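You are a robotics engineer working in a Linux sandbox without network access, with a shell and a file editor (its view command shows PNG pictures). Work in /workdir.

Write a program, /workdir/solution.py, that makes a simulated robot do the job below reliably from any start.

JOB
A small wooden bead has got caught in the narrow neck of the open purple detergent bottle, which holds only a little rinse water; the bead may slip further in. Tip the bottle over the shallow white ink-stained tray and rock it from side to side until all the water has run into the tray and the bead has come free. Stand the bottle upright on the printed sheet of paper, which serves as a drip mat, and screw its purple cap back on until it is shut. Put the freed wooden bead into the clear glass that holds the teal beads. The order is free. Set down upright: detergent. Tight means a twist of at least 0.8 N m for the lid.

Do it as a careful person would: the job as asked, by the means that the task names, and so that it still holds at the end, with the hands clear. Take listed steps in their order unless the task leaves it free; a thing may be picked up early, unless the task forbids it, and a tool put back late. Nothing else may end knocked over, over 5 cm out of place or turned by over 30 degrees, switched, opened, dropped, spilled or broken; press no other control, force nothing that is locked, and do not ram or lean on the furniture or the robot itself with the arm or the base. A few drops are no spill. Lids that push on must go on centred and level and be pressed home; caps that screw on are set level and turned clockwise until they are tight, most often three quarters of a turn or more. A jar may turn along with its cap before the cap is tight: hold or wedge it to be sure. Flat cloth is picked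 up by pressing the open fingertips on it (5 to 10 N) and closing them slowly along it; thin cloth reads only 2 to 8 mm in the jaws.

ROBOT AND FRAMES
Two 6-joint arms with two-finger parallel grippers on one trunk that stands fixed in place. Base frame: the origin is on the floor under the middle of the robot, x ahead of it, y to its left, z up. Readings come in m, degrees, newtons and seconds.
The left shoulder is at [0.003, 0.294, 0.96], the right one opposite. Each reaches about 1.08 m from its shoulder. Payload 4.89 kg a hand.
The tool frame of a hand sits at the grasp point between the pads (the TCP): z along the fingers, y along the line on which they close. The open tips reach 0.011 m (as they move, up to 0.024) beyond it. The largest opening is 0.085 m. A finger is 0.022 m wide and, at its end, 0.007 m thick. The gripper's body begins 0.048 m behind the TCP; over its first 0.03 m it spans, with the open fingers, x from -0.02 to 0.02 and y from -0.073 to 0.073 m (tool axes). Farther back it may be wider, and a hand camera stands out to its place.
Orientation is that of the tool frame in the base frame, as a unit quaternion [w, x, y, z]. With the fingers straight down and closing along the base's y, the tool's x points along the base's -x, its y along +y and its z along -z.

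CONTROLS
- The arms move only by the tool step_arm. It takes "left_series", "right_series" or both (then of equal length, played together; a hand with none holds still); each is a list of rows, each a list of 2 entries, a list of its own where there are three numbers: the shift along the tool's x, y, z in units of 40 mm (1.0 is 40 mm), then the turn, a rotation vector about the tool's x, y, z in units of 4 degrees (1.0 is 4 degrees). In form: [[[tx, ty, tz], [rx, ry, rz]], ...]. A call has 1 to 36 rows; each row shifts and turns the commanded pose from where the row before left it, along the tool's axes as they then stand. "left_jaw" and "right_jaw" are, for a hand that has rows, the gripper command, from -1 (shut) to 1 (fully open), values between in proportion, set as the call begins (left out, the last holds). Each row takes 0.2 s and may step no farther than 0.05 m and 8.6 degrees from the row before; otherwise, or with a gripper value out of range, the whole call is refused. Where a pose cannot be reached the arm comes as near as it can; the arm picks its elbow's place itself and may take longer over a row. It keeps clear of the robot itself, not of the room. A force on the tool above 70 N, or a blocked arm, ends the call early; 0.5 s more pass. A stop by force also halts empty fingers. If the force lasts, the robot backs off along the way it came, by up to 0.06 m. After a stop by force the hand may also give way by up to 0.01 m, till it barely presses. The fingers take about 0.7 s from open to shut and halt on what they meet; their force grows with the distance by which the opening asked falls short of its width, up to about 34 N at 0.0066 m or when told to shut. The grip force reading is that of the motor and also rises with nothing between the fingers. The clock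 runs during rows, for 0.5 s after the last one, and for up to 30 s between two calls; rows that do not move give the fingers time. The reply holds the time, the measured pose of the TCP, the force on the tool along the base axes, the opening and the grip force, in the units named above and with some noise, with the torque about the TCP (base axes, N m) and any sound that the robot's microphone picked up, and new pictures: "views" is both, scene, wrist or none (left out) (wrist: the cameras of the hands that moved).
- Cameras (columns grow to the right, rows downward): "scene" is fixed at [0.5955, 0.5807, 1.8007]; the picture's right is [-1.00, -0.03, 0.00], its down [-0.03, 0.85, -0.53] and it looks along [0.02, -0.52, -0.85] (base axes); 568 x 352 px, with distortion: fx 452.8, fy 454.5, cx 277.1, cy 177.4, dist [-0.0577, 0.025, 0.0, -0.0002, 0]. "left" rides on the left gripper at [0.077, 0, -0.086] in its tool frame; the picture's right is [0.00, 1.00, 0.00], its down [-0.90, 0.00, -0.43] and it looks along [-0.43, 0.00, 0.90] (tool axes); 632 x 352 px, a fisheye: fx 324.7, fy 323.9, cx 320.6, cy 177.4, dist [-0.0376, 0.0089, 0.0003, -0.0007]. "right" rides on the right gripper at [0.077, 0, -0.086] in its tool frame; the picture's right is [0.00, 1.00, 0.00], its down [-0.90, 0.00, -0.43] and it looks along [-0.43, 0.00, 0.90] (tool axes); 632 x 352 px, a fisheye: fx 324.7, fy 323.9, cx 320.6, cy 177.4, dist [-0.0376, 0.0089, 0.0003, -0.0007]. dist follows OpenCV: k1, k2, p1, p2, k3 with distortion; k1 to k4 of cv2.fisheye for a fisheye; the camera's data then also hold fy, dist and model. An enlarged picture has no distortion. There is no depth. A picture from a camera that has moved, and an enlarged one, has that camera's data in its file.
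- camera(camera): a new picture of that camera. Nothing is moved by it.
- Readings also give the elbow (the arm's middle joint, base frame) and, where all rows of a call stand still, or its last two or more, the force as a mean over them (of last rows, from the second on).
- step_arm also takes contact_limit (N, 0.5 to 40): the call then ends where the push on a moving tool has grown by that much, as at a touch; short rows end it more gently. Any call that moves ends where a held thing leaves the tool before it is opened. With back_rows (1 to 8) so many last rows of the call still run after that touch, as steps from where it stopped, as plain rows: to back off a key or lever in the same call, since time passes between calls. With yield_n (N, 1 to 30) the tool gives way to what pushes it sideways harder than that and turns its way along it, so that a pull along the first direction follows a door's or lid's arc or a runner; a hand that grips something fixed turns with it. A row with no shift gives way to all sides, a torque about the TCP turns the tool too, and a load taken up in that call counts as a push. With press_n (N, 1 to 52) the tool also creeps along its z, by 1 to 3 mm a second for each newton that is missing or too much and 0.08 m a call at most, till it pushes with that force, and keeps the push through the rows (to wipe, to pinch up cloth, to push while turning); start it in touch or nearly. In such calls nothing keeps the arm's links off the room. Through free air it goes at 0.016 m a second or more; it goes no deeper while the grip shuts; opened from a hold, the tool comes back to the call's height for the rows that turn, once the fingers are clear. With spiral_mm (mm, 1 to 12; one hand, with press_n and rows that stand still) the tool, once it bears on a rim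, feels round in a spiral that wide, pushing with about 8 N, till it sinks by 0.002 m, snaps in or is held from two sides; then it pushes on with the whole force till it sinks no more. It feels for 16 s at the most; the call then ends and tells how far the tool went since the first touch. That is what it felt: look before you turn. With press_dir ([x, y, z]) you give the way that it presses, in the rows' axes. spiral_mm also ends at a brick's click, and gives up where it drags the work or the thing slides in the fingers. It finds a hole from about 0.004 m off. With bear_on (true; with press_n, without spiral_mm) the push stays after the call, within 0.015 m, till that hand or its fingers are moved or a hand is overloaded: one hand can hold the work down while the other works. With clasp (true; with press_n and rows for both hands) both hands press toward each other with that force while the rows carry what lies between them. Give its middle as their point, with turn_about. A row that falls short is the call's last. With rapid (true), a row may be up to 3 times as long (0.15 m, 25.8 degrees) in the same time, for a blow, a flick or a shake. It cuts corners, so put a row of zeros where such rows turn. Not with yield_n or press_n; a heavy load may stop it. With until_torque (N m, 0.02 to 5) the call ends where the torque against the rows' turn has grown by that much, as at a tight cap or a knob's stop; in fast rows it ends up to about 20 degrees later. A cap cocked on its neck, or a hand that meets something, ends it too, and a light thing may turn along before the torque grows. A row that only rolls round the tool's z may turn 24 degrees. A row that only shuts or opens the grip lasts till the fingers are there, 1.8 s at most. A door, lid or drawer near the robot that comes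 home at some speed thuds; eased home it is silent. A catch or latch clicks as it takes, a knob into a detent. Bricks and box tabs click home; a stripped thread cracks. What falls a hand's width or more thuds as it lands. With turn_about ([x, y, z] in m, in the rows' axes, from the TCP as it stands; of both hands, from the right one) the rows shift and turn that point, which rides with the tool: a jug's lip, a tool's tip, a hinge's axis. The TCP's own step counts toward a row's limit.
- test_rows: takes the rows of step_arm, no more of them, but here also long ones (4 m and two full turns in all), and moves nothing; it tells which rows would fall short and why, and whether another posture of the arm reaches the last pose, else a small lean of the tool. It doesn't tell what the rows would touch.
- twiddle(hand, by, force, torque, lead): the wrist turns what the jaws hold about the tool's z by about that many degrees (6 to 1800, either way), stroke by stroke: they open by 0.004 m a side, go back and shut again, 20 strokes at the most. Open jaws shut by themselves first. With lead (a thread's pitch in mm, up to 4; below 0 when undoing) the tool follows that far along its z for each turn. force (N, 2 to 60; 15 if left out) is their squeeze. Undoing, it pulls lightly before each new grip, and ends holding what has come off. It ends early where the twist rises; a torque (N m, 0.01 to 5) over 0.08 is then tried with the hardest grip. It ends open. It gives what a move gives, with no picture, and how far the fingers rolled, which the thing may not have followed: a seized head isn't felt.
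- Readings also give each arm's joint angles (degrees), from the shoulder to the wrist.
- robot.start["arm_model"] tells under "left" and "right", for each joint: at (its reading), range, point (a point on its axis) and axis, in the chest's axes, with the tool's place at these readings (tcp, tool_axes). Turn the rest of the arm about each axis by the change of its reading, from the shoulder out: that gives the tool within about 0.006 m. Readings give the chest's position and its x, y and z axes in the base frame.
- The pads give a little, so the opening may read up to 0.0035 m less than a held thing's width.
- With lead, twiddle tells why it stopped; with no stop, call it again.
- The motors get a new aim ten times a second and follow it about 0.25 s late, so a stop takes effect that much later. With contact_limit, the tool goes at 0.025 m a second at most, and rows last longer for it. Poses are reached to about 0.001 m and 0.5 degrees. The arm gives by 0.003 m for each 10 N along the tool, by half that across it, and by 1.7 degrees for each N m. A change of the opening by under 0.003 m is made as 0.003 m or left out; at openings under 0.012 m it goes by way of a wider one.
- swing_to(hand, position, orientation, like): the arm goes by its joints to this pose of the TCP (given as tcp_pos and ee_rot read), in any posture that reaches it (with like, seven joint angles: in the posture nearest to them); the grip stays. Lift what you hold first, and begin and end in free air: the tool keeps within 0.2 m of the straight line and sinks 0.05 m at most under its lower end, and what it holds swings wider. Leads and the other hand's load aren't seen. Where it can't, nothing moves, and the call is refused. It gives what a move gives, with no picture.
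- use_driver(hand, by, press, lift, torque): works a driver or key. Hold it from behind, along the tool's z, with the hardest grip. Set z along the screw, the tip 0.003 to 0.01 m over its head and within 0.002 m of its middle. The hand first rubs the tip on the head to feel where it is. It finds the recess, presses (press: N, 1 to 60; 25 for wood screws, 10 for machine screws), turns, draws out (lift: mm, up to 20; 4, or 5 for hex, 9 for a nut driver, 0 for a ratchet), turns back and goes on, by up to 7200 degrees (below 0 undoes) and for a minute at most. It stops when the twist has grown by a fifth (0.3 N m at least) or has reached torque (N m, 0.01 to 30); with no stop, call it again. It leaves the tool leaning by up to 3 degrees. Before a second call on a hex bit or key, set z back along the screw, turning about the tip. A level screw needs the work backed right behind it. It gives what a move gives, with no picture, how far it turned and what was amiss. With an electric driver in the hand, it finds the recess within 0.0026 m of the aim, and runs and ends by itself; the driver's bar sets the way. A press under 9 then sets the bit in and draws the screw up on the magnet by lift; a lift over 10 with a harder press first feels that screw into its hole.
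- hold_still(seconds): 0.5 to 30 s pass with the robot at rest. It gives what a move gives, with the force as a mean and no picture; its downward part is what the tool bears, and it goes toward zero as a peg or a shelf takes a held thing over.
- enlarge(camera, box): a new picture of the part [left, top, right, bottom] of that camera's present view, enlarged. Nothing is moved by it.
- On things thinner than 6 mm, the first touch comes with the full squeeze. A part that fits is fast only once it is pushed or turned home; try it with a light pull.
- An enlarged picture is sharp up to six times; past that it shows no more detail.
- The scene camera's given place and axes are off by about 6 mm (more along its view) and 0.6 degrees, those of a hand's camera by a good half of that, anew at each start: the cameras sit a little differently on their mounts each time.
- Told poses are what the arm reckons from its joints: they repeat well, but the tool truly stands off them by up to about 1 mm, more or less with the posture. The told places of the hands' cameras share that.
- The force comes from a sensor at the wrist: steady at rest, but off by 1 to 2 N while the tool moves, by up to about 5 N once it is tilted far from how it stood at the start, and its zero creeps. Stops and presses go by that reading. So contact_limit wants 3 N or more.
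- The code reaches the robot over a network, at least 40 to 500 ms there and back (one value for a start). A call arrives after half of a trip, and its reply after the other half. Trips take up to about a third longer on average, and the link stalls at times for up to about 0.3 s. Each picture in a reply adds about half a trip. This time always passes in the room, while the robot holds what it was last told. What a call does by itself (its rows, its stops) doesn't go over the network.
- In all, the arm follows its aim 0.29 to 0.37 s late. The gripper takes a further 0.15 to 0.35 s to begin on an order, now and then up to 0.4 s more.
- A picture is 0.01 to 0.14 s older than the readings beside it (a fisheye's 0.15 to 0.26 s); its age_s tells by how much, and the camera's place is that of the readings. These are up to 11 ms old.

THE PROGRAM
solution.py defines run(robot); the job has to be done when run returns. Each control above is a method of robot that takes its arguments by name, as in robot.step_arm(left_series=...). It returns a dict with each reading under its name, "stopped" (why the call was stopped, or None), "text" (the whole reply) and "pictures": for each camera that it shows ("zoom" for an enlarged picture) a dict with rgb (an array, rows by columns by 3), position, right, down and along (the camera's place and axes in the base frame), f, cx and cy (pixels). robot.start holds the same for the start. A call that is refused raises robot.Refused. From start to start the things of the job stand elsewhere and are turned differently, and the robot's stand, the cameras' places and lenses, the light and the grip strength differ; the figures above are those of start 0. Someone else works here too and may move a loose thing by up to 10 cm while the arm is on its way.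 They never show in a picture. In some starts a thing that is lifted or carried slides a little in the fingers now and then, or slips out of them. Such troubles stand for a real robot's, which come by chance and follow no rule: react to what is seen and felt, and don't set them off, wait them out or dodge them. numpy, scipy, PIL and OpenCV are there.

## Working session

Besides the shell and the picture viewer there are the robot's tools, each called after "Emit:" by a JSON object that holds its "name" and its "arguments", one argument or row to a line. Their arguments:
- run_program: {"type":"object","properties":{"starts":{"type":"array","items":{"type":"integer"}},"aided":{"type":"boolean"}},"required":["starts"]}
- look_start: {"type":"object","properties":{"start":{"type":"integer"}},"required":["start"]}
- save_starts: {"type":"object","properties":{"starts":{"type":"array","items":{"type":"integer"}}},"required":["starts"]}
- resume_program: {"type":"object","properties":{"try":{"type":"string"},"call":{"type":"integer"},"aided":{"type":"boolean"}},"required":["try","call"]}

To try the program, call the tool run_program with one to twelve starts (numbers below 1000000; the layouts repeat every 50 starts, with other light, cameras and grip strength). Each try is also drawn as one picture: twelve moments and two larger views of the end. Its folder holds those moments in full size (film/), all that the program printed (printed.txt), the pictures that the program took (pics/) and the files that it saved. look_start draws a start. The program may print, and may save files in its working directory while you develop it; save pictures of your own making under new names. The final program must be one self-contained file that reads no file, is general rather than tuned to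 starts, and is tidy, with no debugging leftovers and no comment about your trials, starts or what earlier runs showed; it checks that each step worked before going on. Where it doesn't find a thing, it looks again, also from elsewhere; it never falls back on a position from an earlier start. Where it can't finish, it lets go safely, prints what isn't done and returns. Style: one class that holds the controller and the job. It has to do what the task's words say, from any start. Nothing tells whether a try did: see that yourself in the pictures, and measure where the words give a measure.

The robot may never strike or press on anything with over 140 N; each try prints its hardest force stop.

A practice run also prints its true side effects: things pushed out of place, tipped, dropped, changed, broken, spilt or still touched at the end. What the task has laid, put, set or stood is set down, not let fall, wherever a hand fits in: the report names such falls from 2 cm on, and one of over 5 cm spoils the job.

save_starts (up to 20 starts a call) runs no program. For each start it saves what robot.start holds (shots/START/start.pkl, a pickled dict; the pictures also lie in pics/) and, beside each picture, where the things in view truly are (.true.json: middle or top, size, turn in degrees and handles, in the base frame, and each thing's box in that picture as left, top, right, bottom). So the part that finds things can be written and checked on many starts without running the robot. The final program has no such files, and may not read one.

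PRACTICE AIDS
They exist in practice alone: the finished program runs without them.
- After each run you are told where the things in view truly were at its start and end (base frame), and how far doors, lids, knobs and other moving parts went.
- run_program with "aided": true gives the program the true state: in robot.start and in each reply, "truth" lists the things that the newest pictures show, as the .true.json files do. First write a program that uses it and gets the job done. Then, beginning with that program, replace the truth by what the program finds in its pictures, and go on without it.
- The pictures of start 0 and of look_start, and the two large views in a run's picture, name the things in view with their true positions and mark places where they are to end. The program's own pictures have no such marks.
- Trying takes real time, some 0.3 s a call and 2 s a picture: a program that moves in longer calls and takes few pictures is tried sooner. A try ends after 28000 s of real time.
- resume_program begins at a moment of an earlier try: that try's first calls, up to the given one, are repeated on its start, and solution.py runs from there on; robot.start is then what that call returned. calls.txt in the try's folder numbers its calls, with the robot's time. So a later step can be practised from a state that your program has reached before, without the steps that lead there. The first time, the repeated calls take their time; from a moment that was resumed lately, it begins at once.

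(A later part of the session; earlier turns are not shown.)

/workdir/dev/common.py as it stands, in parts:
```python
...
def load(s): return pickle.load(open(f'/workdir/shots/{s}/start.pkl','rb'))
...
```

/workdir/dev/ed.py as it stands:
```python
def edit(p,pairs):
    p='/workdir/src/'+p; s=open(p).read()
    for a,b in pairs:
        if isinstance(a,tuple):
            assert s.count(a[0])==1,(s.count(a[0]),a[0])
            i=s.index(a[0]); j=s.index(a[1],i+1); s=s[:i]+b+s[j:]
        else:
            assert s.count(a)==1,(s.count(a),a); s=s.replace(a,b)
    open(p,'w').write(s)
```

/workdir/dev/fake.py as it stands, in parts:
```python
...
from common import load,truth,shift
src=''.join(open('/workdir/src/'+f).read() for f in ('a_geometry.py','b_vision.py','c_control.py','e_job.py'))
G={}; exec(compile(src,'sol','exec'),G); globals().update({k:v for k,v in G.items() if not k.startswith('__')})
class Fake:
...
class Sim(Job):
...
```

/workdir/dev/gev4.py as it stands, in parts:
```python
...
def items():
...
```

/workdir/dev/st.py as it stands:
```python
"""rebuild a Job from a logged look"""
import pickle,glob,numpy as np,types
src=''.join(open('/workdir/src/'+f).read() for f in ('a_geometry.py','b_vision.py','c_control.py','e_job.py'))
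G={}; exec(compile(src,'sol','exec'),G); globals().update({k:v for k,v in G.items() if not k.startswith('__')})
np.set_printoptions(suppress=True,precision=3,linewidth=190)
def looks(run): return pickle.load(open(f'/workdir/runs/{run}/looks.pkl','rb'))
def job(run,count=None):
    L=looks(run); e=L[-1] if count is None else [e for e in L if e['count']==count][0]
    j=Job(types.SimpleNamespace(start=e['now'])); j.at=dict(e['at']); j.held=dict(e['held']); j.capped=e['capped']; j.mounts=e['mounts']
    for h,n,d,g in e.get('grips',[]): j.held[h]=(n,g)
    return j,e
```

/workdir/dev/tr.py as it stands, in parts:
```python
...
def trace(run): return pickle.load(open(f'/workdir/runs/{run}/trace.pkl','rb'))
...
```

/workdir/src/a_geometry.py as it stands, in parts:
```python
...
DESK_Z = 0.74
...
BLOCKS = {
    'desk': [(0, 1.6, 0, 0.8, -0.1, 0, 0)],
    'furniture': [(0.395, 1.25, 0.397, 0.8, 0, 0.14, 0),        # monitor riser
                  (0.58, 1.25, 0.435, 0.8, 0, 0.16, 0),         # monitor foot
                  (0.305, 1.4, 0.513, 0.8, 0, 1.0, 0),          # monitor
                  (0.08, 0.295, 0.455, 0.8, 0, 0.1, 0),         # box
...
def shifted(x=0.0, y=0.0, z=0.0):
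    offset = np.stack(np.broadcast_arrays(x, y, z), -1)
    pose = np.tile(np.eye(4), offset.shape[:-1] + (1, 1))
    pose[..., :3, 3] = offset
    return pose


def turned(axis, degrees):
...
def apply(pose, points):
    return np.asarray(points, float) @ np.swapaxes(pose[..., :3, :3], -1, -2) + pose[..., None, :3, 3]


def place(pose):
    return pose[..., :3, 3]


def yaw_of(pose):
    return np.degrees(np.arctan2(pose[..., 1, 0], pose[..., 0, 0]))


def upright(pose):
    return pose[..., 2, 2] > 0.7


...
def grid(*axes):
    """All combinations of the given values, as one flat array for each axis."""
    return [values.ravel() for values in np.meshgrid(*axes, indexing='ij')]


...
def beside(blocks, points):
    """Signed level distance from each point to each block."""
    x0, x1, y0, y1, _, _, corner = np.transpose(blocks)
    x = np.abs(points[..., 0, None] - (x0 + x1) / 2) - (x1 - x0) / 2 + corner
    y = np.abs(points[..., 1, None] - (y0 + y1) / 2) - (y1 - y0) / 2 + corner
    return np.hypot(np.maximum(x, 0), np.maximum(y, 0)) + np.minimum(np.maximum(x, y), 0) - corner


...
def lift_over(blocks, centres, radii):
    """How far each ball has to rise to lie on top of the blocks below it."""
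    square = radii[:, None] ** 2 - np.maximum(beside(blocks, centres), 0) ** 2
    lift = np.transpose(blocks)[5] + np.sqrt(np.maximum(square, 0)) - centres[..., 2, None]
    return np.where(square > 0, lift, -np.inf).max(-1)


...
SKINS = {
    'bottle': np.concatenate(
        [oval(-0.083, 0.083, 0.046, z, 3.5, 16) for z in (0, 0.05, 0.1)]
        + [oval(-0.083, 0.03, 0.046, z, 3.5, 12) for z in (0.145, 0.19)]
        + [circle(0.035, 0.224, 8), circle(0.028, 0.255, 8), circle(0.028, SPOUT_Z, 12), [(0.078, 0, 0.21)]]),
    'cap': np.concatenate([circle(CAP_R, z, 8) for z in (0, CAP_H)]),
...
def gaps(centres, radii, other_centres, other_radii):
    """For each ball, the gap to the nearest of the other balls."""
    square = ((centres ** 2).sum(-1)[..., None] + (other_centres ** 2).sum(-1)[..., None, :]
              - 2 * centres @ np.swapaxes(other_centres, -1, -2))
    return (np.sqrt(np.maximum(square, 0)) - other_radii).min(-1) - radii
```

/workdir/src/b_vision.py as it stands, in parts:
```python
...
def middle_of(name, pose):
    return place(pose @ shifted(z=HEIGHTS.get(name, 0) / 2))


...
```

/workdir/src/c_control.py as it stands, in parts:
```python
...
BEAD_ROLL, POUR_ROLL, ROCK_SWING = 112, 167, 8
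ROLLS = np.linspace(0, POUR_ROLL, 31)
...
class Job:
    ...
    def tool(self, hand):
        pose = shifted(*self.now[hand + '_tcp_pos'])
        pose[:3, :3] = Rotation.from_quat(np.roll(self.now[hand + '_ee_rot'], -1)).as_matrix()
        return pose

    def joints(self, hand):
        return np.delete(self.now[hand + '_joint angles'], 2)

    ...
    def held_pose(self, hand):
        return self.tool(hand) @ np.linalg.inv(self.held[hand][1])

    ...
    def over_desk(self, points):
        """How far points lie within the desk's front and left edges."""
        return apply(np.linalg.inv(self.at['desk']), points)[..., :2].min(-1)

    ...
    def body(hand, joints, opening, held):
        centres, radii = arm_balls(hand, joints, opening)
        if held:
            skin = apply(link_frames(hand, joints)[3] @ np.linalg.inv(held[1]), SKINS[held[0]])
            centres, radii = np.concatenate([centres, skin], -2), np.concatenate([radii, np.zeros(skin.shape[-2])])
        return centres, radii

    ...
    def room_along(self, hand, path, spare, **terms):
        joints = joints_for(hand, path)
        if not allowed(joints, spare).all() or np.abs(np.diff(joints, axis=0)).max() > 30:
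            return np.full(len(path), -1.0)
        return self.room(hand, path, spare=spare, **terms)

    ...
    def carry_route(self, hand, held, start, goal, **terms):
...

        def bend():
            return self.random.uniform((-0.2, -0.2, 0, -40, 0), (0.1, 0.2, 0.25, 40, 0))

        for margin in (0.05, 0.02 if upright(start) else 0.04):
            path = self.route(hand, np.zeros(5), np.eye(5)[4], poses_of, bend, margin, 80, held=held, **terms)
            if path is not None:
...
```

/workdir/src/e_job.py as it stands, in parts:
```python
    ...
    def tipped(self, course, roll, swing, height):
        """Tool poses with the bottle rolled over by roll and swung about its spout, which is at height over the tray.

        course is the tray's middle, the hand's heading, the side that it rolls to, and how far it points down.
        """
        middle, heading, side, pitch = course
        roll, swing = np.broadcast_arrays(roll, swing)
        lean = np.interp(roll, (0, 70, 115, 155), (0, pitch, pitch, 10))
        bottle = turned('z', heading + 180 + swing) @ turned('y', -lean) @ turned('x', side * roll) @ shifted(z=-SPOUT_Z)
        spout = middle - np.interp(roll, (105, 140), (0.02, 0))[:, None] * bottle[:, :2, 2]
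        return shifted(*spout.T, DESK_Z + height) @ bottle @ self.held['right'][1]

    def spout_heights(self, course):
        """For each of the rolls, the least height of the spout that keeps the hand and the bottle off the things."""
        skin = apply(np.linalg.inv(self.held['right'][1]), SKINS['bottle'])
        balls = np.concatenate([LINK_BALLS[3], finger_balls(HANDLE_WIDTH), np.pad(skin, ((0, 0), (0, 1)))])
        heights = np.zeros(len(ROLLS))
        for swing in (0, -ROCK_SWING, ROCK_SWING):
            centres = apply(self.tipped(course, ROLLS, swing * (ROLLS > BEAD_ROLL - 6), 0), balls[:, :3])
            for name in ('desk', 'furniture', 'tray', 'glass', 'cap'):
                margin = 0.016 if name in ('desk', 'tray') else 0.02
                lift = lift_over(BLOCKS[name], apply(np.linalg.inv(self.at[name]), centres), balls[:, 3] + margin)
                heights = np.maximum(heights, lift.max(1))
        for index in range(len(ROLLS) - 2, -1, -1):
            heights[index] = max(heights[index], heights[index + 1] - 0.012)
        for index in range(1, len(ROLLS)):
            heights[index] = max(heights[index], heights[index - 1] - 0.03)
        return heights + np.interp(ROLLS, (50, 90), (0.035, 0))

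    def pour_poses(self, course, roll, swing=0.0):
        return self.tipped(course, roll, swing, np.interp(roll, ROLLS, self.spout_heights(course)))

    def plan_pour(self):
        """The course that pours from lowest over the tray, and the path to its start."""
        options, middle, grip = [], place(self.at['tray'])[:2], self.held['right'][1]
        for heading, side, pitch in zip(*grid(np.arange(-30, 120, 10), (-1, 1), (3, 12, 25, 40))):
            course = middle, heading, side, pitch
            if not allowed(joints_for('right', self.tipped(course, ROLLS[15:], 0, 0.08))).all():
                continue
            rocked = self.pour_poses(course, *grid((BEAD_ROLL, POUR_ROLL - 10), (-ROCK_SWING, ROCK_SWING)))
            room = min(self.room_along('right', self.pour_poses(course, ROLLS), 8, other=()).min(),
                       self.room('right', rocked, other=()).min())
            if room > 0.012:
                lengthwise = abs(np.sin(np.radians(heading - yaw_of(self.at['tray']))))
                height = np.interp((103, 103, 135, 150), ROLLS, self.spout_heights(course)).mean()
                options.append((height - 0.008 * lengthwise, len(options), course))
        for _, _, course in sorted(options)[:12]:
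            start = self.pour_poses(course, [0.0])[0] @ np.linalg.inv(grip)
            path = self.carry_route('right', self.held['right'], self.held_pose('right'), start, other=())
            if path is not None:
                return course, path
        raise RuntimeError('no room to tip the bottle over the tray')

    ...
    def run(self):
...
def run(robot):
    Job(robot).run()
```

```bash
cd /workdir/dev; cat > expo.py <<'E'
"""how high, and how near the desk's edge, the bottle travels (stand-in robot)"""
import fake,sys,io,contextlib,inspect,time,numpy as np
from fake import *
from multiprocessing import Pool
def one(n):
    f=Fake(n%40,np.random.default_rng(n) if n>=40 else None); j=Sim(f); rec=[]; orig=f.step_arm; info={}
    def step(**a):
        h='left' if 'left_series' in a else 'right'; k=f.hold.get(h,[None])[0]; T=f.T[h].copy(); st=[x.function for x in inspect.stack(0)]
        if k in('bottle','cap') and 'contact_limit' not in a:
            ph='cap' if k=='cap' else 'tip' if 'tip' in st else 'pour' if 'pour' in st else 'paper' if 'carry_to_paper' in st else 'stand' if 'stand_bottle' in st else 'turn' if 'turn_bottle' in st else 'other'
            for t,r in a[h+'_series']:
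                D=shifted(*np.multiply(t,.04)); D[:3,:3]=Rotation.from_rotvec(np.multiply(r,4),degrees=True).as_matrix(); T=T@D
                P=T@f.hold[h][1]; sk=apply(P,SKINS[k])
                rec.append((ph,j.emptied,np.degrees(np.arccos(min(1,P[2,2]))),sk[:,2].min()-DESK_Z,j.over_desk(middle_of(k,P)[None])[0],
                    min(beside(BLOCKS[m],apply(np.linalg.inv(j.at[m]),sk[sk[:,2]<sk[:,2].min()+.05])).min() for m in('tray','glass','cap') if m in j.at)))
        return orig(**a)
    f.step_arm=step
    pp=j.plan_pour
    def plan():
        t=time.time(); r=pp(); info['c']=[round(float(x),2) for x in r[0][1:]]; info['h']=np.interp((103,135,160),ROLLS,j.spout_heights(r[0])).round(3); info['t']=round(time.time()-t,1); return r
    j.plan_pour=plan
    buf=io.StringIO()
    with contextlib.redirect_stdout(buf): j.run()
    R=lambda c: np.array([r[2:] for r in rec if c(r)]).reshape(-1,4)
    return n,buf.getvalue(),info,{'carry':R(lambda r:r[0]=='pour' and r[2]<5),'tip':R(lambda r:r[0]=='tip' and not r[1] and r[2]<80),'over':R(lambda r:r[0]=='tip' and not r[1] and 80<r[2]<130),
        'stand':R(lambda r:r[0]=='stand'),'paper':R(lambda r:r[0]=='paper'),'turn':R(lambda r:r[0]=='turn'),'cap':R(lambda r:r[0]=='cap')},f.t
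if __name__=='__main__':
    with Pool(2) as p: A=p.map(one,range(int(sys.argv[1]),int(sys.argv[2])),1)
    for n,out,info,R,t in A:
        if out or len(sys.argv)>3: print(n,out[:150],info,*['%s n%d h%.0f/%.0f e%.0f'%(k,len(r),100*r[:,1].mean(),100*r[:,1].max(),100*r[:,2].min()) for k,r in R.items() if len(r) and k in('carry','tip','over')])
    for k in A[0][3]:
        r=np.concatenate([a[3][k] for a in A])
        print(k,'rows/try %.0f'%(len(r)/len(A)),'high>4cm %.1f'%((r[:,1]>.04).sum()/len(A)),'mean h %.3f'%r[:,1].mean(),'edge<5cm %.1f'%((r[:,2]<.05).sum()/len(A)),'off %.1f'%((r[:,2]<0).sum()/len(A)),'over things %.1f'%((r[:,3]<.02).sum()/len(A)))
    print('spout',np.mean([a[2]['h'] for a in A if a[2]],0),np.max([a[2]['h'] for a in A if a[2]],0),'plan s',max(a[2]['t'] for a in A if a[2]),'sim',np.mean([a[4] for a in A]))
E
export OMP_NUM_THREADS=1 OPENBLAS_NUM_THREADS=1; time python3 expo.py 0 40 v
```

```text
0  {'c': [60.0, -1.0, 12.0], 'h': array([0.059, 0.051, 0.043]), 't': 0.7} carry n22 h6/8 e12 tip n30 h5/7 e16 over n53 h3/3 e16
1  {'c': [10.0, 1.0, 3.0], 'h': array([0.061, 0.052, 0.043]), 't': 1.0} carry n24 h6/7 e14 tip n30 h7/8 e4 over n53 h4/6 e3
2  {'c': [70.0, -1.0, 12.0], 'h': array([0.059, 0.051, 0.043]), 't': 1.1} carry n29 h8/12 e20 tip n30 h5/7 e15 over n53 h3/3 e15
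3  {'c': [70.0, -1.0, 40.0], 'h': array([0.074, 0.053, 0.043]), 't': 0.9} carry n18 h7/10 e24 tip n32 h10/14 e13 over n61 h2/5 e15
4  {'c': [40.0, -1.0, 12.0], 'h': array([0.059, 0.051, 0.043]), 't': 1.1} carry n24 h7/11 e12 tip n30 h5/7 e11 over n53 h3/3 e13
5  {'c': [50.0, -1.0, 12.0], 'h': array([0.059, 0.051, 0.043]), 't': 1.0} carry n21 h6/7 e10 tip n30 h5/7 e7 over n53 h3/3 e8
6  {'c': [60.0, -1.0, 12.0], 'h': array([0.059, 0.051, 0.043]), 't': 1.1} carry n27 h8/11 e19 tip n30 h5/7 e14 over n53 h3/3 e15
7  {'c': [70.0, -1.0, 12.0], 'h': array([0.126, 0.058, 0.043]), 't': 0.5} carry n31 h8/13 e20 tip n30 h9/13 e13 over n53 h8/10 e12
8  {'c': [60.0, -1.0, 12.0], 'h': array([0.069, 0.051, 0.043]), 't': 0.4} carry n33 h13/19 e15 tip n30 h7/19 e19 over n53 h4/5 e19
9  {'c': [10.0, 1.0, 12.0], 'h': array([0.059, 0.051, 0.043]), 't': 0.8} carry n29 h7/9 e24 tip n30 h5/7 e22 over n53 h3/3 e22
10  {'c': [20.0, 1.0, 12.0], 'h': array([0.077, 0.051, 0.043]), 't': 1.2} carry n30 h8/12 e15 tip n30 h6/9 e7 over n53 h4/5 e7
11  {'c': [10.0, 1.0, 12.0], 'h': array([0.059, 0.051, 0.043]), 't': 1.0} carry n34 h7/9 e10 tip n30 h4/7 e-0 over n53 h3/3 e-0
12  {'c': [70.0, -1.0, 25.0], 'h': array([0.098, 0.053, 0.043]), 't': 0.7} carry n32 h8/11 e18 tip n31 h10/14 e3 over n55 h5/6 e1
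13  {'c': [0.0, 1.0, 12.0], 'h': array([0.06 , 0.051, 0.043]), 't': 1.0} carry n21 h6/8 e16 tip n30 h6/9 e12 over n53 h3/4 e12
14  {'c': [40.0, 1.0, 12.0], 'h': array([0.059, 0.051, 0.043]), 't': 1.1} carry n34 h5/7 e9 tip n30 h5/7 e7 over n53 h3/3 e8
15  {'c': [30.0, 1.0, 12.0], 'h': array([0.059, 0.051, 0.043]), 't': 1.2} carry n40 h12/17 e12 tip n30 h6/8 e18 over n53 h3/3 e18
16  {'c': [20.0, 1.0, 25.0], 'h': array([0.063, 0.053, 0.043]), 't': 1.1} carry n22 h6/8 e16 tip n31 h5/8 e12 over n55 h2/3 e13
17  {'c': [10.0, 1.0, 12.0], 'h': array([0.059, 0.051, 0.053]), 't': 1.1} carry n48 h9/12 e12 tip n30 h5/7 e22 over n53 h3/3 e22
18  {'c': [20.0, 1.0, 3.0], 'h': array([0.08 , 0.052, 0.043]), 't': 1.0} carry n31 h6/9 e9 tip n30 h6/9 e1 over n53 h4/6 e1
19  {'c': [30.0, 1.0, 12.0], 'h': array([0.059, 0.051, 0.043]), 't': 1.4} carry n26 h5/7 e16 tip n30 h6/8 e18 over n53 h3/3 e18
20  {'c': [70.0, -1.0, 12.0], 'h': array([0.059, 0.051, 0.043]), 't': 1.1} carry n31 h7/10 e8 tip n30 h5/7 e0 over n53 h3/3 e0
21  {'c': [0.0, 1.0, 12.0], 'h': array([0.06 , 0.055, 0.081]), 't': 0.7} carry n26 h12/20 e16 tip n30 h7/19 e19 over n53 h3/3 e20
22  {'c': [70.0, -1.0, 12.0], 'h': array([0.059, 0.051, 0.043]), 't': 1.0} carry n21 h6/7 e6 tip n30 h4/7 e-2 over n53 h3/3 e-2
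23  {'c': [20.0, 1.0, 12.0], 'h': array([0.059, 0.051, 0.043]), 't': 1.0} carry n19 h6/8 e12 tip n30 h5/7 e22 over n53 h3/4 e23
24  {'c': [0.0, 1.0, 12.0], 'h': array([0.06 , 0.051, 0.043]), 't': 1.1} carry n23 h6/8 e24 tip n30 h6/9 e14 over n53 h3/4 e14
25  {'c': [90.0, -1.0, 12.0], 'h': array([0.059, 0.051, 0.043]), 't': 1.2} carry n25 h5/8 e15 tip n30 h4/7 e3 over n53 h3/3 e2
26  {'c': [20.0, 1.0, 12.0], 'h': array([0.059, 0.051, 0.044]), 't': 1.5} carry n20 h6/8 e23 tip n30 h6/8 e15 over n53 h3/4 e16
27  {'c': [60.0, -1.0, 25.0], 'h': array([0.076, 0.074, 0.078]), 't': 1.1} carry n44 h13/19 e18 tip n31 h6/7 e2 over n55 h4/6 e1
28  {'c': [80.0, -1.0, 12.0], 'h': array([0.059, 0.051, 0.043]), 't': 1.2} carry n33 h7/10 e13 tip n30 h4/7 e2 over n53 h3/3 e2
29  {'c': [60.0, -1.0, 12.0], 'h': array([0.093, 0.057, 0.043]), 't': 0.6} carry n31 h7/11 e18 tip n30 h7/8 e1 over n53 h5/6 e1
30  {'c': [80.0, -1.0, 40.0], 'h': array([0.074, 0.053, 0.043]), 't': 1.1} carry n28 h7/10 e23 tip n32 h10/14 e10 over n61 h3/6 e11
31  {'c': [10.0, 1.0, 3.0], 'h': array([0.063, 0.052, 0.043]), 't': 0.9} carry n22 h6/9 e8 tip n30 h5/8 e-2 over n53 h3/4 e-2
32  {'c': [60.0, -1.0, 12.0], 'h': array([0.059, 0.051, 0.043]), 't': 1.2} carry n26 h8/12 e16 tip n30 h5/7 e12 over n53 h3/3 e13
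33  {'c': [50.0, -1.0, 12.0], 'h': array([0.059, 0.051, 0.043]), 't': 0.8} carry n20 h6/8 e16 tip n30 h6/8 e11 over n53 h3/5 e11
34  {'c': [40.0, -1.0, 3.0], 'h': array([0.061, 0.052, 0.043]), 't': 1.3} carry n29 h9/15 e11 tip n30 h5/7 e11 over n53 h3/5 e13
35  {'c': [20.0, 1.0, 12.0], 'h': array([0.059, 0.064, 0.065]), 't': 1.2} carry n40 h10/13 e14 tip n30 h5/7 e23 over n53 h3/4 e23
36  {'c': [60.0, -1.0, 12.0], 'h': array([0.059, 0.051, 0.043]), 't': 0.9} carry n35 h6/10 e23 tip n30 h5/7 e13 over n53 h3/3 e12
37  {'c': [80.0, -1.0, 25.0], 'h': array([0.098, 0.054, 0.043]), 't': 0.8} carry n30 h7/9 e23 tip n31 h8/13 e11 over n55 h5/6 e9
38  {'c': [0.0, 1.0, 3.0], 'h': array([0.085, 0.052, 0.043]), 't': 1.0} carry n26 h7/9 e11 tip n30 h6/9 e-2 over n53 h5/6 e-2
39  {'c': [10.0, 1.0, 3.0], 'h': array([0.059, 0.053, 0.083]), 't': 0.9} carry n22 h12/19 e12 tip n30 h8/19 e21 over n53 h3/4 e21
carry rows/try 28 high>4cm 23.3 mean h 0.078 edge<5cm 0.0 off 0.0 over things 15.3
tip rows/try 30 high>4cm 22.9 mean h 0.060 edge<5cm 5.4 off 1.4 over things 17.4
over rows/try 54 high>4cm 10.1 mean h 0.033 edge<5cm 14.9 off 2.4 over things 52.7
stand rows/try 29 high>4cm 17.8 mean h 0.062 edge<5cm 0.0 off 0.0 over things 12.9
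paper rows/try 46 high>4cm 46.3 mean h 0.094 edge<5cm 0.0 off 0.0 over things 8.1
turn rows/try 42 high>4cm 8.1 mean h 0.030 edge<5cm 0.0 off 0.0 over things 2.4
cap rows/try 134 high>4cm 128.3 mean h 0.237 edge<5cm 2.8 off 0.0 over things 17.4
spout [0.0669   0.052775 0.04665 ] [0.126 0.074 0.083] plan s 1.5 sim 319.7799999999999
real	1m30.219s
user	2m37.052s
sys	0m12.955s
```

```bash
cd /workdir/dev; mkdir -p backup/044; cp ../src/*.py backup/044/; python3 - <<'E'
from ed import edit
edit('a_geometry.py',[("square = radii[:, None] ** 2","square = radii[..., None] ** 2")])
edit('e_job.py',[
("""        \"\"\"Tool poses with the bottle rolled over by roll and swung about its spout, which is at height over the tray.

        course is the tray's middle, the hand's heading, the side that it rolls to, and how far it points down.
""","""        \"\"\"Tool poses with the bottle rolled over by roll and swung about its spout, which is at height over the desk.

        course is the tray's middle, the hand's heading, the side that it rolls to, and how far it points down.
        Upright, the bottle is beside the tray; the spout comes over the tray before it points down.
"""),
("""        spout = middle - np.interp(roll, (105, 140), (0.02, 0))[:, None] * bottle[:, :2, 2]
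""","""        short = np.interp(roll, (0, 45, 75, 105, 140), (0.18, 0.065, 0.025, 0.02, 0))
        spout = middle - short[:, None] * turned('z', heading + 90 * side)[:2, 0]
"""),
("""        heights = np.zeros(len(ROLLS))
""","""        heights, sag = np.zeros(len(ROLLS)), np.interp(ROLLS, (50, 90), (0.03, 0))[:, None]
"""),
("""            for name in ('desk', 'furniture', 'tray', 'glass', 'cap'):
                margin = 0.016 if name in ('desk', 'tray') else 0.02
""","""            for name, margin in (('desk', 0.016 + sag / 7), ('furniture', 0.02), ('tray', 0.016 + sag),
                                 ('glass', 0.02 + sag), ('cap', 0.02 + sag)):
"""),
("        return heights + np.interp(ROLLS, (50, 90), (0.035, 0))\n","        return heights\n"),
("""        \"\"\"The course that pours from lowest over the tray, and the path to its start.\"\"\"
""","""        \"\"\"The course that pours from lowest, with the bottle well over the desk; and the path to its start.\"\"\"
"""),
("""            rocked = self.pour_poses(course, *grid((BEAD_ROLL, POUR_ROLL - 10), (-ROCK_SWING, ROCK_SWING)))
            room = min(self.room_along('right', self.pour_poses(course, ROLLS), 8, other=()).min(),
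                       self.room('right', rocked, other=()).min())
            if room > 0.012:
                lengthwise = abs(np.sin(np.radians(heading - yaw_of(self.at['tray']))))
                height = np.interp((103, 103, 135, 150), ROLLS, self.spout_heights(course)).mean()
                options.append((height - 0.008 * lengthwise, len(options), course))
""","""            rolled = self.pour_poses(course, ROLLS)
            rocked = self.pour_poses(course, *grid((BEAD_ROLL, POUR_ROLL - 10), (-ROCK_SWING, ROCK_SWING)))
            if min(self.room_along('right', rolled, 8, other=()).min(), self.room('right', rocked, other=()).min()) > 0.012:
                lengthwise = abs(np.sin(np.radians(heading - yaw_of(self.at['tray']))))
                height = np.interp((0, 103, 103, 135, 150), ROLLS, self.spout_heights(course)).mean()
                brink = max(0, 0.1 - self.over_desk(middle_of('bottle', rolled @ np.linalg.inv(grip))).min())
                options.append((height + 0.3 * brink - 0.006 * lengthwise, len(options), course))
"""),
])
edit('c_control.py',[
("""        def bend():
            return self.random.uniform((-0.2, -0.2, 0, -40, 0), (0.1, 0.2, 0.25, 40, 0))

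        for margin in (0.05, 0.02 if upright(start) else 0.04):
""","""        def bend():
            return self.random.uniform((-0.2, -0.2, 0, -40, 0), (0.15, 0.2, rise, 40, 0))

        for margin, rise in ((0.05, 0), (0.035, 0), (0.05, 0.25), (0.02 if upright(start) else 0.04, 0.25)):
"""),
])
E
export OMP_NUM_THREADS=1 OPENBLAS_NUM_THREADS=1; time python3 expo.py 0 40 v
```

```text
0  {'c': [60.0, -1.0, 12.0], 'h': array([0.059, 0.051, 0.043]), 't': 1.8} carry n25 h7/11 e12 tip n30 h6/9 e16 over n53 h3/5 e16
1  {'c': [50.0, -1.0, 12.0], 'h': array([0.059, 0.051, 0.043]), 't': 3.2} carry n46 h10/14 e9 tip n30 h2/3 e9 over n53 h3/5 e9
2  {'c': [70.0, -1.0, 12.0], 'h': array([0.059, 0.051, 0.043]), 't': 2.3} carry n32 h7/13 e15 tip n30 h2/2 e14 over n53 h3/3 e15
3  {'c': [40.0, -1.0, 40.0], 'h': array([0.074, 0.056, 0.078]), 't': 2.8} carry n48 h11/19 e22 tip n32 h2/2 e21 over n61 h2/3 e23
4  {'c': [40.0, -1.0, 12.0], 'h': array([0.059, 0.051, 0.043]), 't': 2.4} carry n32 h4/5 e13 tip n30 h2/2 e12 over n53 h3/3 e13
5  {'c': [50.0, -1.0, 3.0], 'h': array([0.059, 0.052, 0.043]), 't': 2.6} carry n40 h8/12 e8 tip n30 h2/2 e8 over n53 h3/3 e9
6  {'c': [60.0, -1.0, 12.0], 'h': array([0.059, 0.051, 0.043]), 't': 2.3} carry n42 h10/15 e9 tip n30 h2/2 e13 over n53 h3/3 e14
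7  {'c': [50.0, -1.0, 12.0], 'h': array([0.115, 0.086, 0.064]), 't': 1.8} carry n38 h3/4 e10 tip n30 h4/8 e10 over n53 h8/9 e10
8  {'c': [60.0, -1.0, 12.0], 'h': array([0.069, 0.051, 0.043]), 't': 1.4} carry n42 h6/8 e15 tip n30 h8/11 e18 over n53 h4/5 e19
9  {'c': [10.0, 1.0, 12.0], 'h': array([0.059, 0.051, 0.043]), 't': 0.7} carry n15 h2/2 e22 tip n30 h2/2 e21 over n53 h3/3 e22
10  {'c': [20.0, 1.0, 3.0], 'h': array([0.08 , 0.052, 0.043]), 't': 2.3} carry n21 h6/9 e8 tip n30 h6/9 e7 over n53 h4/6 e8
11  {'c': [70.0, -1.0, 3.0], 'h': array([0.059, 0.052, 0.043]), 't': 2.7} carry n54 h12/19 e3 tip n30 h1/2 e2 over n53 h3/3 e3
12  {'c': [20.0, 1.0, 12.0], 'h': array([0.09 , 0.091, 0.078]), 't': 0.8} carry n21 h2/2 e24 tip n30 h2/2 e26 over n53 h6/8 e27
13  {'c': [0.0, 1.0, 12.0], 'h': array([0.06 , 0.051, 0.043]), 't': 1.8} carry n33 h6/9 e11 tip n30 h6/9 e11 over n53 h3/4 e12
14  {'c': [40.0, 1.0, 3.0], 'h': array([0.059, 0.052, 0.043]), 't': 1.3} carry n23 h2/2 e8 tip n30 h2/2 e8 over n53 h3/3 e8
15  {'c': [30.0, 1.0, 12.0], 'h': array([0.059, 0.051, 0.043]), 't': 1.9} carry n20 h6/9 e12 tip n30 h6/9 e17 over n53 h3/3 e18
16  {'c': [20.0, 1.0, 25.0], 'h': array([0.063, 0.053, 0.043]), 't': 1.9} carry n19 h6/9 e14 tip n31 h4/9 e11 over n55 h2/3 e13
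17  {'c': [10.0, 1.0, 12.0], 'h': array([0.059, 0.051, 0.053]), 't': 2.1} carry n38 h2/2 e12 tip n30 h2/2 e21 over n53 h3/3 e22
18  {'c': [20.0, 1.0, 3.0], 'h': array([0.08 , 0.052, 0.043]), 't': 1.8} carry n31 h6/9 e1 tip n30 h6/9 e1 over n53 h4/6 e1
19  {'c': [30.0, 1.0, 12.0], 'h': array([0.059, 0.051, 0.043]), 't': 2.6} carry n34 h11/16 e16 tip n30 h6/9 e17 over n53 h3/3 e18
20  {'c': [50.0, -1.0, 3.0], 'h': array([0.059, 0.052, 0.043]), 't': 2.1} carry n42 h9/14 e7 tip n30 h2/2 e6 over n53 h3/3 e7
21  {'c': [0.0, 1.0, 12.0], 'h': array([0.06 , 0.055, 0.081]), 't': 0.8} carry n10 h5/7 e16 tip n30 h5/7 e18 over n53 h3/3 e19
22  {'c': [50.0, -1.0, 3.0], 'h': array([0.059, 0.052, 0.043]), 't': 2.7} carry n40 h7/10 e5 tip n30 h2/2 e4 over n53 h3/3 e4
23  {'c': [20.0, 1.0, 12.0], 'h': array([0.059, 0.051, 0.043]), 't': 1.0} carry n12 h2/2 e12 tip n30 h4/5 e22 over n53 h3/4 e23
24  {'c': [70.0, -1.0, 12.0], 'h': array([0.059, 0.051, 0.043]), 't': 2.2} carry n33 h6/11 e19 tip n30 h2/2 e18 over n53 h3/3 e19
25  {'c': [30.0, 1.0, 12.0], 'h': array([0.059, 0.051, 0.043]), 't': 1.7} carry n18 h2/2 e13 tip n30 h2/2 e12 over n53 h3/3 e13
26  {'c': [20.0, 1.0, 12.0], 'h': array([0.059, 0.051, 0.044]), 't': 1.6} carry n13 h6/9 e16 tip n30 h7/9 e15 over n53 h3/4 e15
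27  {'c': [30.0, 1.0, 12.0], 'h': array([0.113, 0.091, 0.078]), 't': 1.0} carry n20 h2/2 e24 tip n30 h4/7 e26 over n53 h8/8 e27
28  {'c': [40.0, 1.0, 3.0], 'h': array([0.059, 0.052, 0.043]), 't': 1.5} carry n26 h2/3 e11 tip n30 h6/7 e11 over n53 h4/7 e11
29  {'c': [30.0, 1.0, 12.0], 'h': array([0.121, 0.058, 0.043]), 't': 0.4} carry n18 h2/2 e24 tip n30 h2/2 e28 over n53 h7/11 e29
30  {'c': [50.0, -1.0, 40.0], 'h': array([0.074, 0.056, 0.078]), 't': 2.3} carry n44 h12/18 e16 tip n32 h2/2 e17 over n61 h2/3 e17
31  {'c': [30.0, 1.0, 3.0], 'h': array([0.066, 0.052, 0.043]), 't': 2.0} carry n23 h6/9 e4 tip n30 h8/9 e3 over n53 h4/6 e3
32  {'c': [60.0, -1.0, 12.0], 'h': array([0.059, 0.051, 0.043]), 't': 2.2} carry n44 h10/14 e13 tip n30 h2/2 e12 over n53 h3/3 e12
33  {'c': [10.0, 1.0, 3.0], 'h': array([0.059, 0.052, 0.043]), 't': 0.7} carry n22 h2/2 e16 tip n30 h4/6 e22 over n53 h4/6 e22
34  {'c': [40.0, -1.0, 3.0], 'h': array([0.059, 0.052, 0.043]), 't': 2.2} carry n46 h11/17 e10 tip n30 h2/2 e12 over n53 h3/4 e13
35  {'c': [20.0, 1.0, 12.0], 'h': array([0.059, 0.062, 0.065]), 't': 1.2} carry n24 h2/2 e15 tip n30 h4/5 e22 over n53 h3/4 e23
36  {'c': [60.0, -1.0, 12.0], 'h': array([0.059, 0.051, 0.043]), 't': 1.8} carry n48 h7/13 e12 tip n30 h2/2 e12 over n53 h3/3 e12
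37  {'c': [60.0, -1.0, 25.0], 'h': array([0.079, 0.074, 0.077]), 't': 2.1} carry n40 h4/5 e7 tip n31 h3/5 e7 over n55 h4/5 e7
38  {'c': [20.0, 1.0, 3.0], 'h': array([0.085, 0.052, 0.043]), 't': 1.2} carry n25 h6/9 e3 tip n30 h4/9 e3 over n53 h5/6 e3
39  {'c': [20.0, 1.0, 3.0], 'h': array([0.059, 0.083, 0.089]), 't': 2.1} carry n22 h5/9 e12 tip n30 h3/5 e23 over n53 h3/5 e23
carry rows/try 31 high>4cm 17.5 mean h 0.067 edge<5cm 1.1 off 0.0 over things 11.9
tip rows/try 30 high>4cm 9.4 mean h 0.035 edge<5cm 3.8 off 0.0 over things 7.0
over rows/try 54 high>4cm 11.2 mean h 0.035 edge<5cm 4.9 off 0.0 over things 52.6
stand rows/try 23 high>4cm 9.3 mean h 0.048 edge<5cm 0.6 off 0.0 over things 6.5
paper rows/try 45 high>4cm 45.3 mean h 0.080 edge<5cm 0.0 off 0.0 over things 7.3
turn rows/try 42 high>4cm 4.0 mean h 0.025 edge<5cm 0.0 off 0.0 over things 2.6
cap rows/try 132 high>4cm 126.0 mean h 0.237 edge<5cm 3.4 off 0.0 over things 15.4
spout [0.0676 0.0564 0.0508] [0.121 0.091 0.089] plan s 3.2 sim 318.7874999999999
real	2m2.580s
user	3m36.798s
sys	0m15.048s
```

```bash
cd /workdir/dev; python3 - <<'E'
from ed import edit
edit('e_job.py',[
("""                options.append((height + 0.3 * brink - 0.006 * lengthwise, len(options), course))
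""","""                way = np.linalg.norm((place(rolled[0]) - place(self.tool('right')))[:2])
                options.append((height + 0.3 * brink + 0.06 * way - 0.006 * lengthwise, len(options), course))
"""),
])
edit('c_control.py',[
("((0.05, 0), (0.035, 0), (0.05, 0.25), (0.02 if upright(start) else 0.04, 0.25))","((0.05, 0), (0.03, 0), (0.05, 0.12), (0.05, 0.25), (0.02 if upright(start) else 0.04, 0.25))"),
])
E
export OMP_NUM_THREADS=1 OPENBLAS_NUM_THREADS=1; time python3 expo.py 0 40 v
```

```text
0  {'c': [60.0, -1.0, 12.0], 'h': array([0.059, 0.051, 0.043]), 't': 1.5} carry n29 h2/2 e9 tip n30 h6/9 e16 over n53 h3/5 e16
1  {'c': [30.0, 1.0, 3.0], 'h': array([0.061, 0.052, 0.043]), 't': 1.3} carry n20 h6/9 e9 tip n30 h8/9 e9 over n53 h4/7 e9
2  {'c': [70.0, -1.0, 12.0], 'h': array([0.059, 0.051, 0.043]), 't': 2.5} carry n38 h8/13 e15 tip n30 h2/2 e14 over n53 h3/3 e15
3  {'c': [20.0, 1.0, 40.0], 'h': array([0.074, 0.056, 0.078]), 't': 1.1} carry n17 h6/9 e17 tip n32 h5/9 e12 over n61 h2/3 e15
4  {'c': [40.0, -1.0, 12.0], 'h': array([0.059, 0.051, 0.043]), 't': 2.5} carry n42 h9/13 e13 tip n30 h2/2 e12 over n53 h3/3 e13
5  {'c': [50.0, -1.0, 3.0], 'h': array([0.059, 0.052, 0.043]), 't': 2.5} carry n38 h7/11 e9 tip n30 h2/2 e8 over n53 h3/3 e9
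6  {'c': [70.0, -1.0, 12.0], 'h': array([0.059, 0.051, 0.043]), 't': 2.6} carry n40 h9/13 e12 tip n30 h2/2 e11 over n53 h3/3 e12
7  {'c': [50.0, -1.0, 12.0], 'h': array([0.115, 0.086, 0.064]), 't': 2.0} carry n48 h13/21 e10 tip n30 h4/8 e10 over n53 h8/9 e10
8  {'c': [60.0, -1.0, 12.0], 'h': array([0.069, 0.051, 0.043]), 't': 1.1} carry n42 h5/8 e15 tip n30 h8/11 e18 over n53 h4/5 e19
9  {'c': [20.0, 1.0, 12.0], 'h': array([0.059, 0.051, 0.043]), 't': 0.7} carry n13 h2/2 e24 tip n30 h2/2 e23 over n53 h3/3 e24
10  {'c': [20.0, 1.0, 3.0], 'h': array([0.08 , 0.052, 0.043]), 't': 1.6} carry n16 h6/9 e8 tip n30 h6/9 e7 over n53 h4/6 e8
11  {'c': [30.0, 1.0, 3.0], 'h': array([0.062, 0.052, 0.043]), 't': 1.4} carry n29 h6/9 e6 tip n30 h8/9 e5 over n53 h4/7 e6
12  {'c': [20.0, 1.0, 12.0], 'h': array([0.09 , 0.091, 0.078]), 't': 0.7} carry n21 h2/2 e24 tip n30 h2/2 e26 over n53 h6/8 e27
13  {'c': [0.0, 1.0, 12.0], 'h': array([0.06 , 0.051, 0.043]), 't': 1.9} carry n26 h6/9 e12 tip n30 h6/9 e11 over n53 h3/4 e12
14  {'c': [40.0, 1.0, 3.0], 'h': array([0.059, 0.052, 0.043]), 't': 1.0} carry n23 h2/2 e8 tip n30 h2/2 e8 over n53 h3/3 e8
15  {'c': [30.0, 1.0, 12.0], 'h': array([0.059, 0.051, 0.043]), 't': 1.4} carry n20 h6/9 e12 tip n30 h6/9 e17 over n53 h3/3 e18
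16  {'c': [20.0, 1.0, 25.0], 'h': array([0.063, 0.053, 0.043]), 't': 1.3} carry n19 h6/9 e14 tip n31 h4/9 e11 over n55 h2/3 e13
17  {'c': [20.0, 1.0, 3.0], 'h': array([0.059, 0.052, 0.043]), 't': 1.0} carry n32 h2/2 e12 tip n30 h2/2 e25 over n53 h3/3 e25
18  {'c': [20.0, 1.0, 3.0], 'h': array([0.08 , 0.052, 0.043]), 't': 1.7} carry n31 h6/9 e1 tip n30 h6/9 e1 over n53 h4/6 e1
19  {'c': [20.0, 1.0, 12.0], 'h': array([0.059, 0.051, 0.043]), 't': 2.0} carry n32 h6/9 e14 tip n30 h7/9 e15 over n53 h3/4 e16
20  {'c': [50.0, -1.0, 3.0], 'h': array([0.059, 0.052, 0.043]), 't': 2.9} carry n42 h6/8 e6 tip n30 h2/2 e6 over n53 h3/3 e7
21  {'c': [10.0, 1.0, 12.0], 'h': array([0.06 , 0.088, 0.088]), 't': 0.7} carry n8 h2/2 e16 tip n30 h2/2 e21 over n53 h4/6 e22
22  {'c': [50.0, -1.0, 3.0], 'h': array([0.059, 0.052, 0.043]), 't': 2.8} carry n44 h8/12 e5 tip n30 h2/2 e4 over n53 h3/3 e4
23  {'c': [10.0, 1.0, 12.0], 'h': array([0.059, 0.051, 0.043]), 't': 0.9} carry n9 h2/2 e12 tip n30 h4/5 e19 over n53 h3/5 e20
24  {'c': [20.0, 1.0, 25.0], 'h': array([0.063, 0.053, 0.043]), 't': 1.0} carry n10 h6/9 e19 tip n31 h5/9 e16 over n55 h2/3 e18
25  {'c': [40.0, 1.0, 12.0], 'h': array([0.059, 0.051, 0.043]), 't': 1.0} carry n16 h2/2 e16 tip n30 h2/2 e15 over n53 h3/3 e16
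26  {'c': [30.0, 1.0, 12.0], 'h': array([0.059, 0.051, 0.043]), 't': 1.2} carry n15 h6/9 e19 tip n30 h6/9 e17 over n53 h3/3 e18
27  {'c': [30.0, 1.0, 12.0], 'h': array([0.113, 0.091, 0.078]), 't': 0.8} carry n20 h2/2 e24 tip n30 h4/7 e26 over n53 h8/8 e27
28  {'c': [40.0, 1.0, 3.0], 'h': array([0.059, 0.052, 0.043]), 't': 1.4} carry n26 h2/3 e11 tip n30 h6/7 e11 over n53 h4/7 e11
29  {'c': [30.0, 1.0, 12.0], 'h': array([0.121, 0.058, 0.043]), 't': 0.4} carry n18 h2/2 e24 tip n30 h2/2 e28 over n53 h7/11 e29
30  {'c': [30.0, 1.0, 40.0], 'h': array([0.074, 0.056, 0.078]), 't': 1.4} carry n19 h6/9 e19 tip n32 h6/9 e14 over n61 h2/3 e17
31  {'c': [30.0, 1.0, 3.0], 'h': array([0.066, 0.052, 0.043]), 't': 1.6} carry n20 h6/9 e4 tip n30 h8/9 e3 over n53 h4/6 e3
32  {'c': [60.0, -1.0, 12.0], 'h': array([0.059, 0.051, 0.043]), 't': 2.9} carry n44 h10/15 e13 tip n30 h2/2 e12 over n53 h3/3 e12
33  {'c': [10.0, 1.0, 3.0], 'h': array([0.059, 0.052, 0.043]), 't': 0.8} carry n22 h2/2 e16 tip n30 h4/6 e22 over n53 h4/6 e22
34  {'c': [40.0, -1.0, 3.0], 'h': array([0.059, 0.052, 0.043]), 't': 3.2} carry n40 h7/11 e13 tip n30 h2/2 e12 over n53 h3/4 e13
35  {'c': [20.0, 1.0, 12.0], 'h': array([0.059, 0.062, 0.065]), 't': 1.3} carry n24 h2/2 e15 tip n30 h4/5 e22 over n53 h3/4 e23
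36  {'c': [70.0, -1.0, 12.0], 'h': array([0.059, 0.051, 0.043]), 't': 2.0} carry n46 h7/9 e13 tip n30 h6/8 e13 over n53 h4/7 e13
37  {'c': [20.0, 1.0, 12.0], 'h': array([0.115, 0.1  , 0.078]), 't': 0.7} carry n18 h2/2 e24 tip n30 h2/3 e26 over n53 h9/11 e27
38  {'c': [20.0, 1.0, 3.0], 'h': array([0.085, 0.052, 0.043]), 't': 1.9} carry n25 h6/9 e3 tip n30 h4/9 e3 over n53 h5/6 e3
39  {'c': [0.0, 1.0, 12.0], 'h': array([0.059, 0.051, 0.073]), 't': 1.2} carry n14 h6/9 e12 tip n30 h7/8 e17 over n53 h3/5 e18
carry rows/try 26 high>4cm 14.6 mean h 0.059 edge<5cm 0.6 off 0.0 over things 9.2
tip rows/try 30 high>4cm 12.8 mean h 0.042 edge<5cm 3.0 off 0.0 over things 10.1
over rows/try 54 high>4cm 12.9 mean h 0.037 edge<5cm 3.9 off 0.0 over things 52.7
stand rows/try 24 high>4cm 9.4 mean h 0.047 edge<5cm 0.7 off 0.1 over things 6.8
paper rows/try 45 high>4cm 44.8 mean h 0.080 edge<5cm 0.0 off 0.0 over things 7.6
turn rows/try 42 high>4cm 3.9 mean h 0.024 edge<5cm 0.0 off 0.0 over things 2.5
cap rows/try 132 high>4cm 126.1 mean h 0.237 edge<5cm 3.2 off 0.0 over things 15.9
spout [0.068725 0.057175 0.050325] [0.121 0.1   0.088] plan s 3.2 sim 318.0675
real	1m53.464s
user	3m22.945s
sys	0m14.824s
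```

```bash
cd /workdir/dev; python3 - <<'E'
from ed import edit
edit('e_job.py',[
("""                way = np.linalg.norm((place(rolled[0]) - place(self.tool('right')))[:2])
                options.append((height + 0.3 * brink + 0.06 * way - 0.006 * lengthwise, len(options), course))
""","""                options.append((height + 0.25 * brink - 0.006 * lengthwise, len(options), course))
"""),
("np.interp((0, 103, 103, 135, 150), ROLLS, self.spout_heights(course)).mean()","np.interp((0, 103, 135, 150), ROLLS, self.spout_heights(course)) @ (0.1, 0.5, 0.25, 0.25)"),
])
E
export OMP_NUM_THREADS=1 OPENBLAS_NUM_THREADS=1; time python3 expo.py 0 40 v | awk '/^[0-9]/{ if ($0 ~ /array\(\[0\.(08[5-9]|09|1)/ || $0 ~ /e-?[0-3]( |$)/) print; next} {print}'; python3 expo.py 40 120
```

```text
7  {'c': [50.0, -1.0, 12.0], 'h': array([0.115, 0.086, 0.064]), 't': 2.1} carry n48 h13/21 e10 tip n30 h4/8 e10 over n53 h8/9 e10
12  {'c': [20.0, 1.0, 12.0], 'h': array([0.09 , 0.091, 0.078]), 't': 0.7} carry n21 h2/2 e24 tip n30 h2/2 e26 over n53 h6/8 e27
18  {'c': [20.0, 1.0, 3.0], 'h': array([0.08 , 0.052, 0.043]), 't': 1.8} carry n31 h6/9 e1 tip n30 h6/9 e1 over n53 h4/6 e1
27  {'c': [20.0, 1.0, 25.0], 'h': array([0.096, 0.074, 0.077]), 't': 0.7} carry n23 h7/12 e24 tip n31 h4/11 e21 over n55 h5/6 e23
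29  {'c': [30.0, 1.0, 12.0], 'h': array([0.121, 0.058, 0.043]), 't': 0.5} carry n18 h2/2 e24 tip n30 h2/2 e28 over n53 h7/11 e29
31  {'c': [30.0, 1.0, 3.0], 'h': array([0.066, 0.052, 0.043]), 't': 1.6} carry n20 h6/9 e4 tip n30 h8/9 e3 over n53 h4/6 e3
38  {'c': [20.0, 1.0, 3.0], 'h': array([0.085, 0.052, 0.043]), 't': 1.2} carry n25 h6/9 e3 tip n30 h4/9 e3 over n53 h5/6 e3
carry rows/try 29 high>4cm 17.4 mean h 0.063 edge<5cm 0.6 off 0.0 over things 11.2
tip rows/try 30 high>4cm 10.7 mean h 0.038 edge<5cm 3.0 off 0.0 over things 8.7
over rows/try 54 high>4cm 11.5 mean h 0.035 edge<5cm 3.9 off 0.0 over things 52.7
stand rows/try 23 high>4cm 8.8 mean h 0.045 edge<5cm 0.7 off 0.1 over things 5.9
paper rows/try 45 high>4cm 44.8 mean h 0.080 edge<5cm 0.0 off 0.0 over things 7.5
turn rows/try 42 high>4cm 3.9 mean h 0.024 edge<5cm 0.0 off 0.0 over things 2.5
cap rows/try 133 high>4cm 127.6 mean h 0.237 edge<5cm 5.5 off 0.0 over things 16.9
spout [0.0671   0.055275 0.050375] [0.121 0.091 0.081] plan s 4.4 sim 318.8924999999999
carry rows/try 30 high>4cm 18.1 mean h 0.066 edge<5cm 0.9 off 0.0 over things 10.8
tip rows/try 30 high>4cm 10.3 mean h 0.038 edge<5cm 3.4 off 0.0 over things 8.3
over rows/try 54 high>4cm 11.1 mean h 0.035 edge<5cm 4.4 off 0.0 over things 52.8
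stand rows/try 24 high>4cm 9.1 mean h 0.043 edge<5cm 0.5 off 0.0 over things 6.2
paper rows/try 45 high>4cm 45.1 mean h 0.080 edge<5cm 0.0 off 0.0 over things 8.0
turn rows/try 43 high>4cm 1.9 mean h 0.020 edge<5cm 0.3 off 0.0 over things 1.8
cap rows/try 134 high>4cm 128.6 mean h 0.239 edge<5cm 3.0 off 0.0 over things 17.7
spout [0.0670625 0.055325  0.0503625] [0.121 0.091 0.081] plan s 4.2 sim 318.91499999999996
real	2m2.637s
user	3m36.258s
sys	0m15.410s
```

```bash
cd /workdir/dev; python3 - <<'E'
from st import *
t=pickle.load(open('/workdir/runs/044_start60/trace.pkl','rb'))
j,e=job('044_start60',146)
for x in t:
    if 143<=x['count']<=148 and 'look' not in x['where']:
        j.now=x['now']
        c,r=j.body('left',j.joints('left'),.085,None)
        sk=apply(j.held_pose('right'),SKINS['bottle'])
        g=gaps(c,r,sk,np.zeros(len(sk)))
        c2,r2=j.body('right',j.joints('right'),.024,None)
        print(x['count'],x['where'][-30:],'left-bottle',g.min().round(3),g.argmin(),'left-right',gaps(c,r,c2,r2).min().round(3))
E
```

```text
143 on_paper/search/view/go_to_any left-bottle 0.079 14 left-right 0.047
145 stand_on_paper/lift_bottle left-bottle 0.008 14 left-right 0.007
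147 to_any/make_way/view/go_to_any left-bottle 0.099 29 left-right 0.113
148 er/carry_to_paper/carry_to_any left-bottle 0.14 25 left-right 0.22
```

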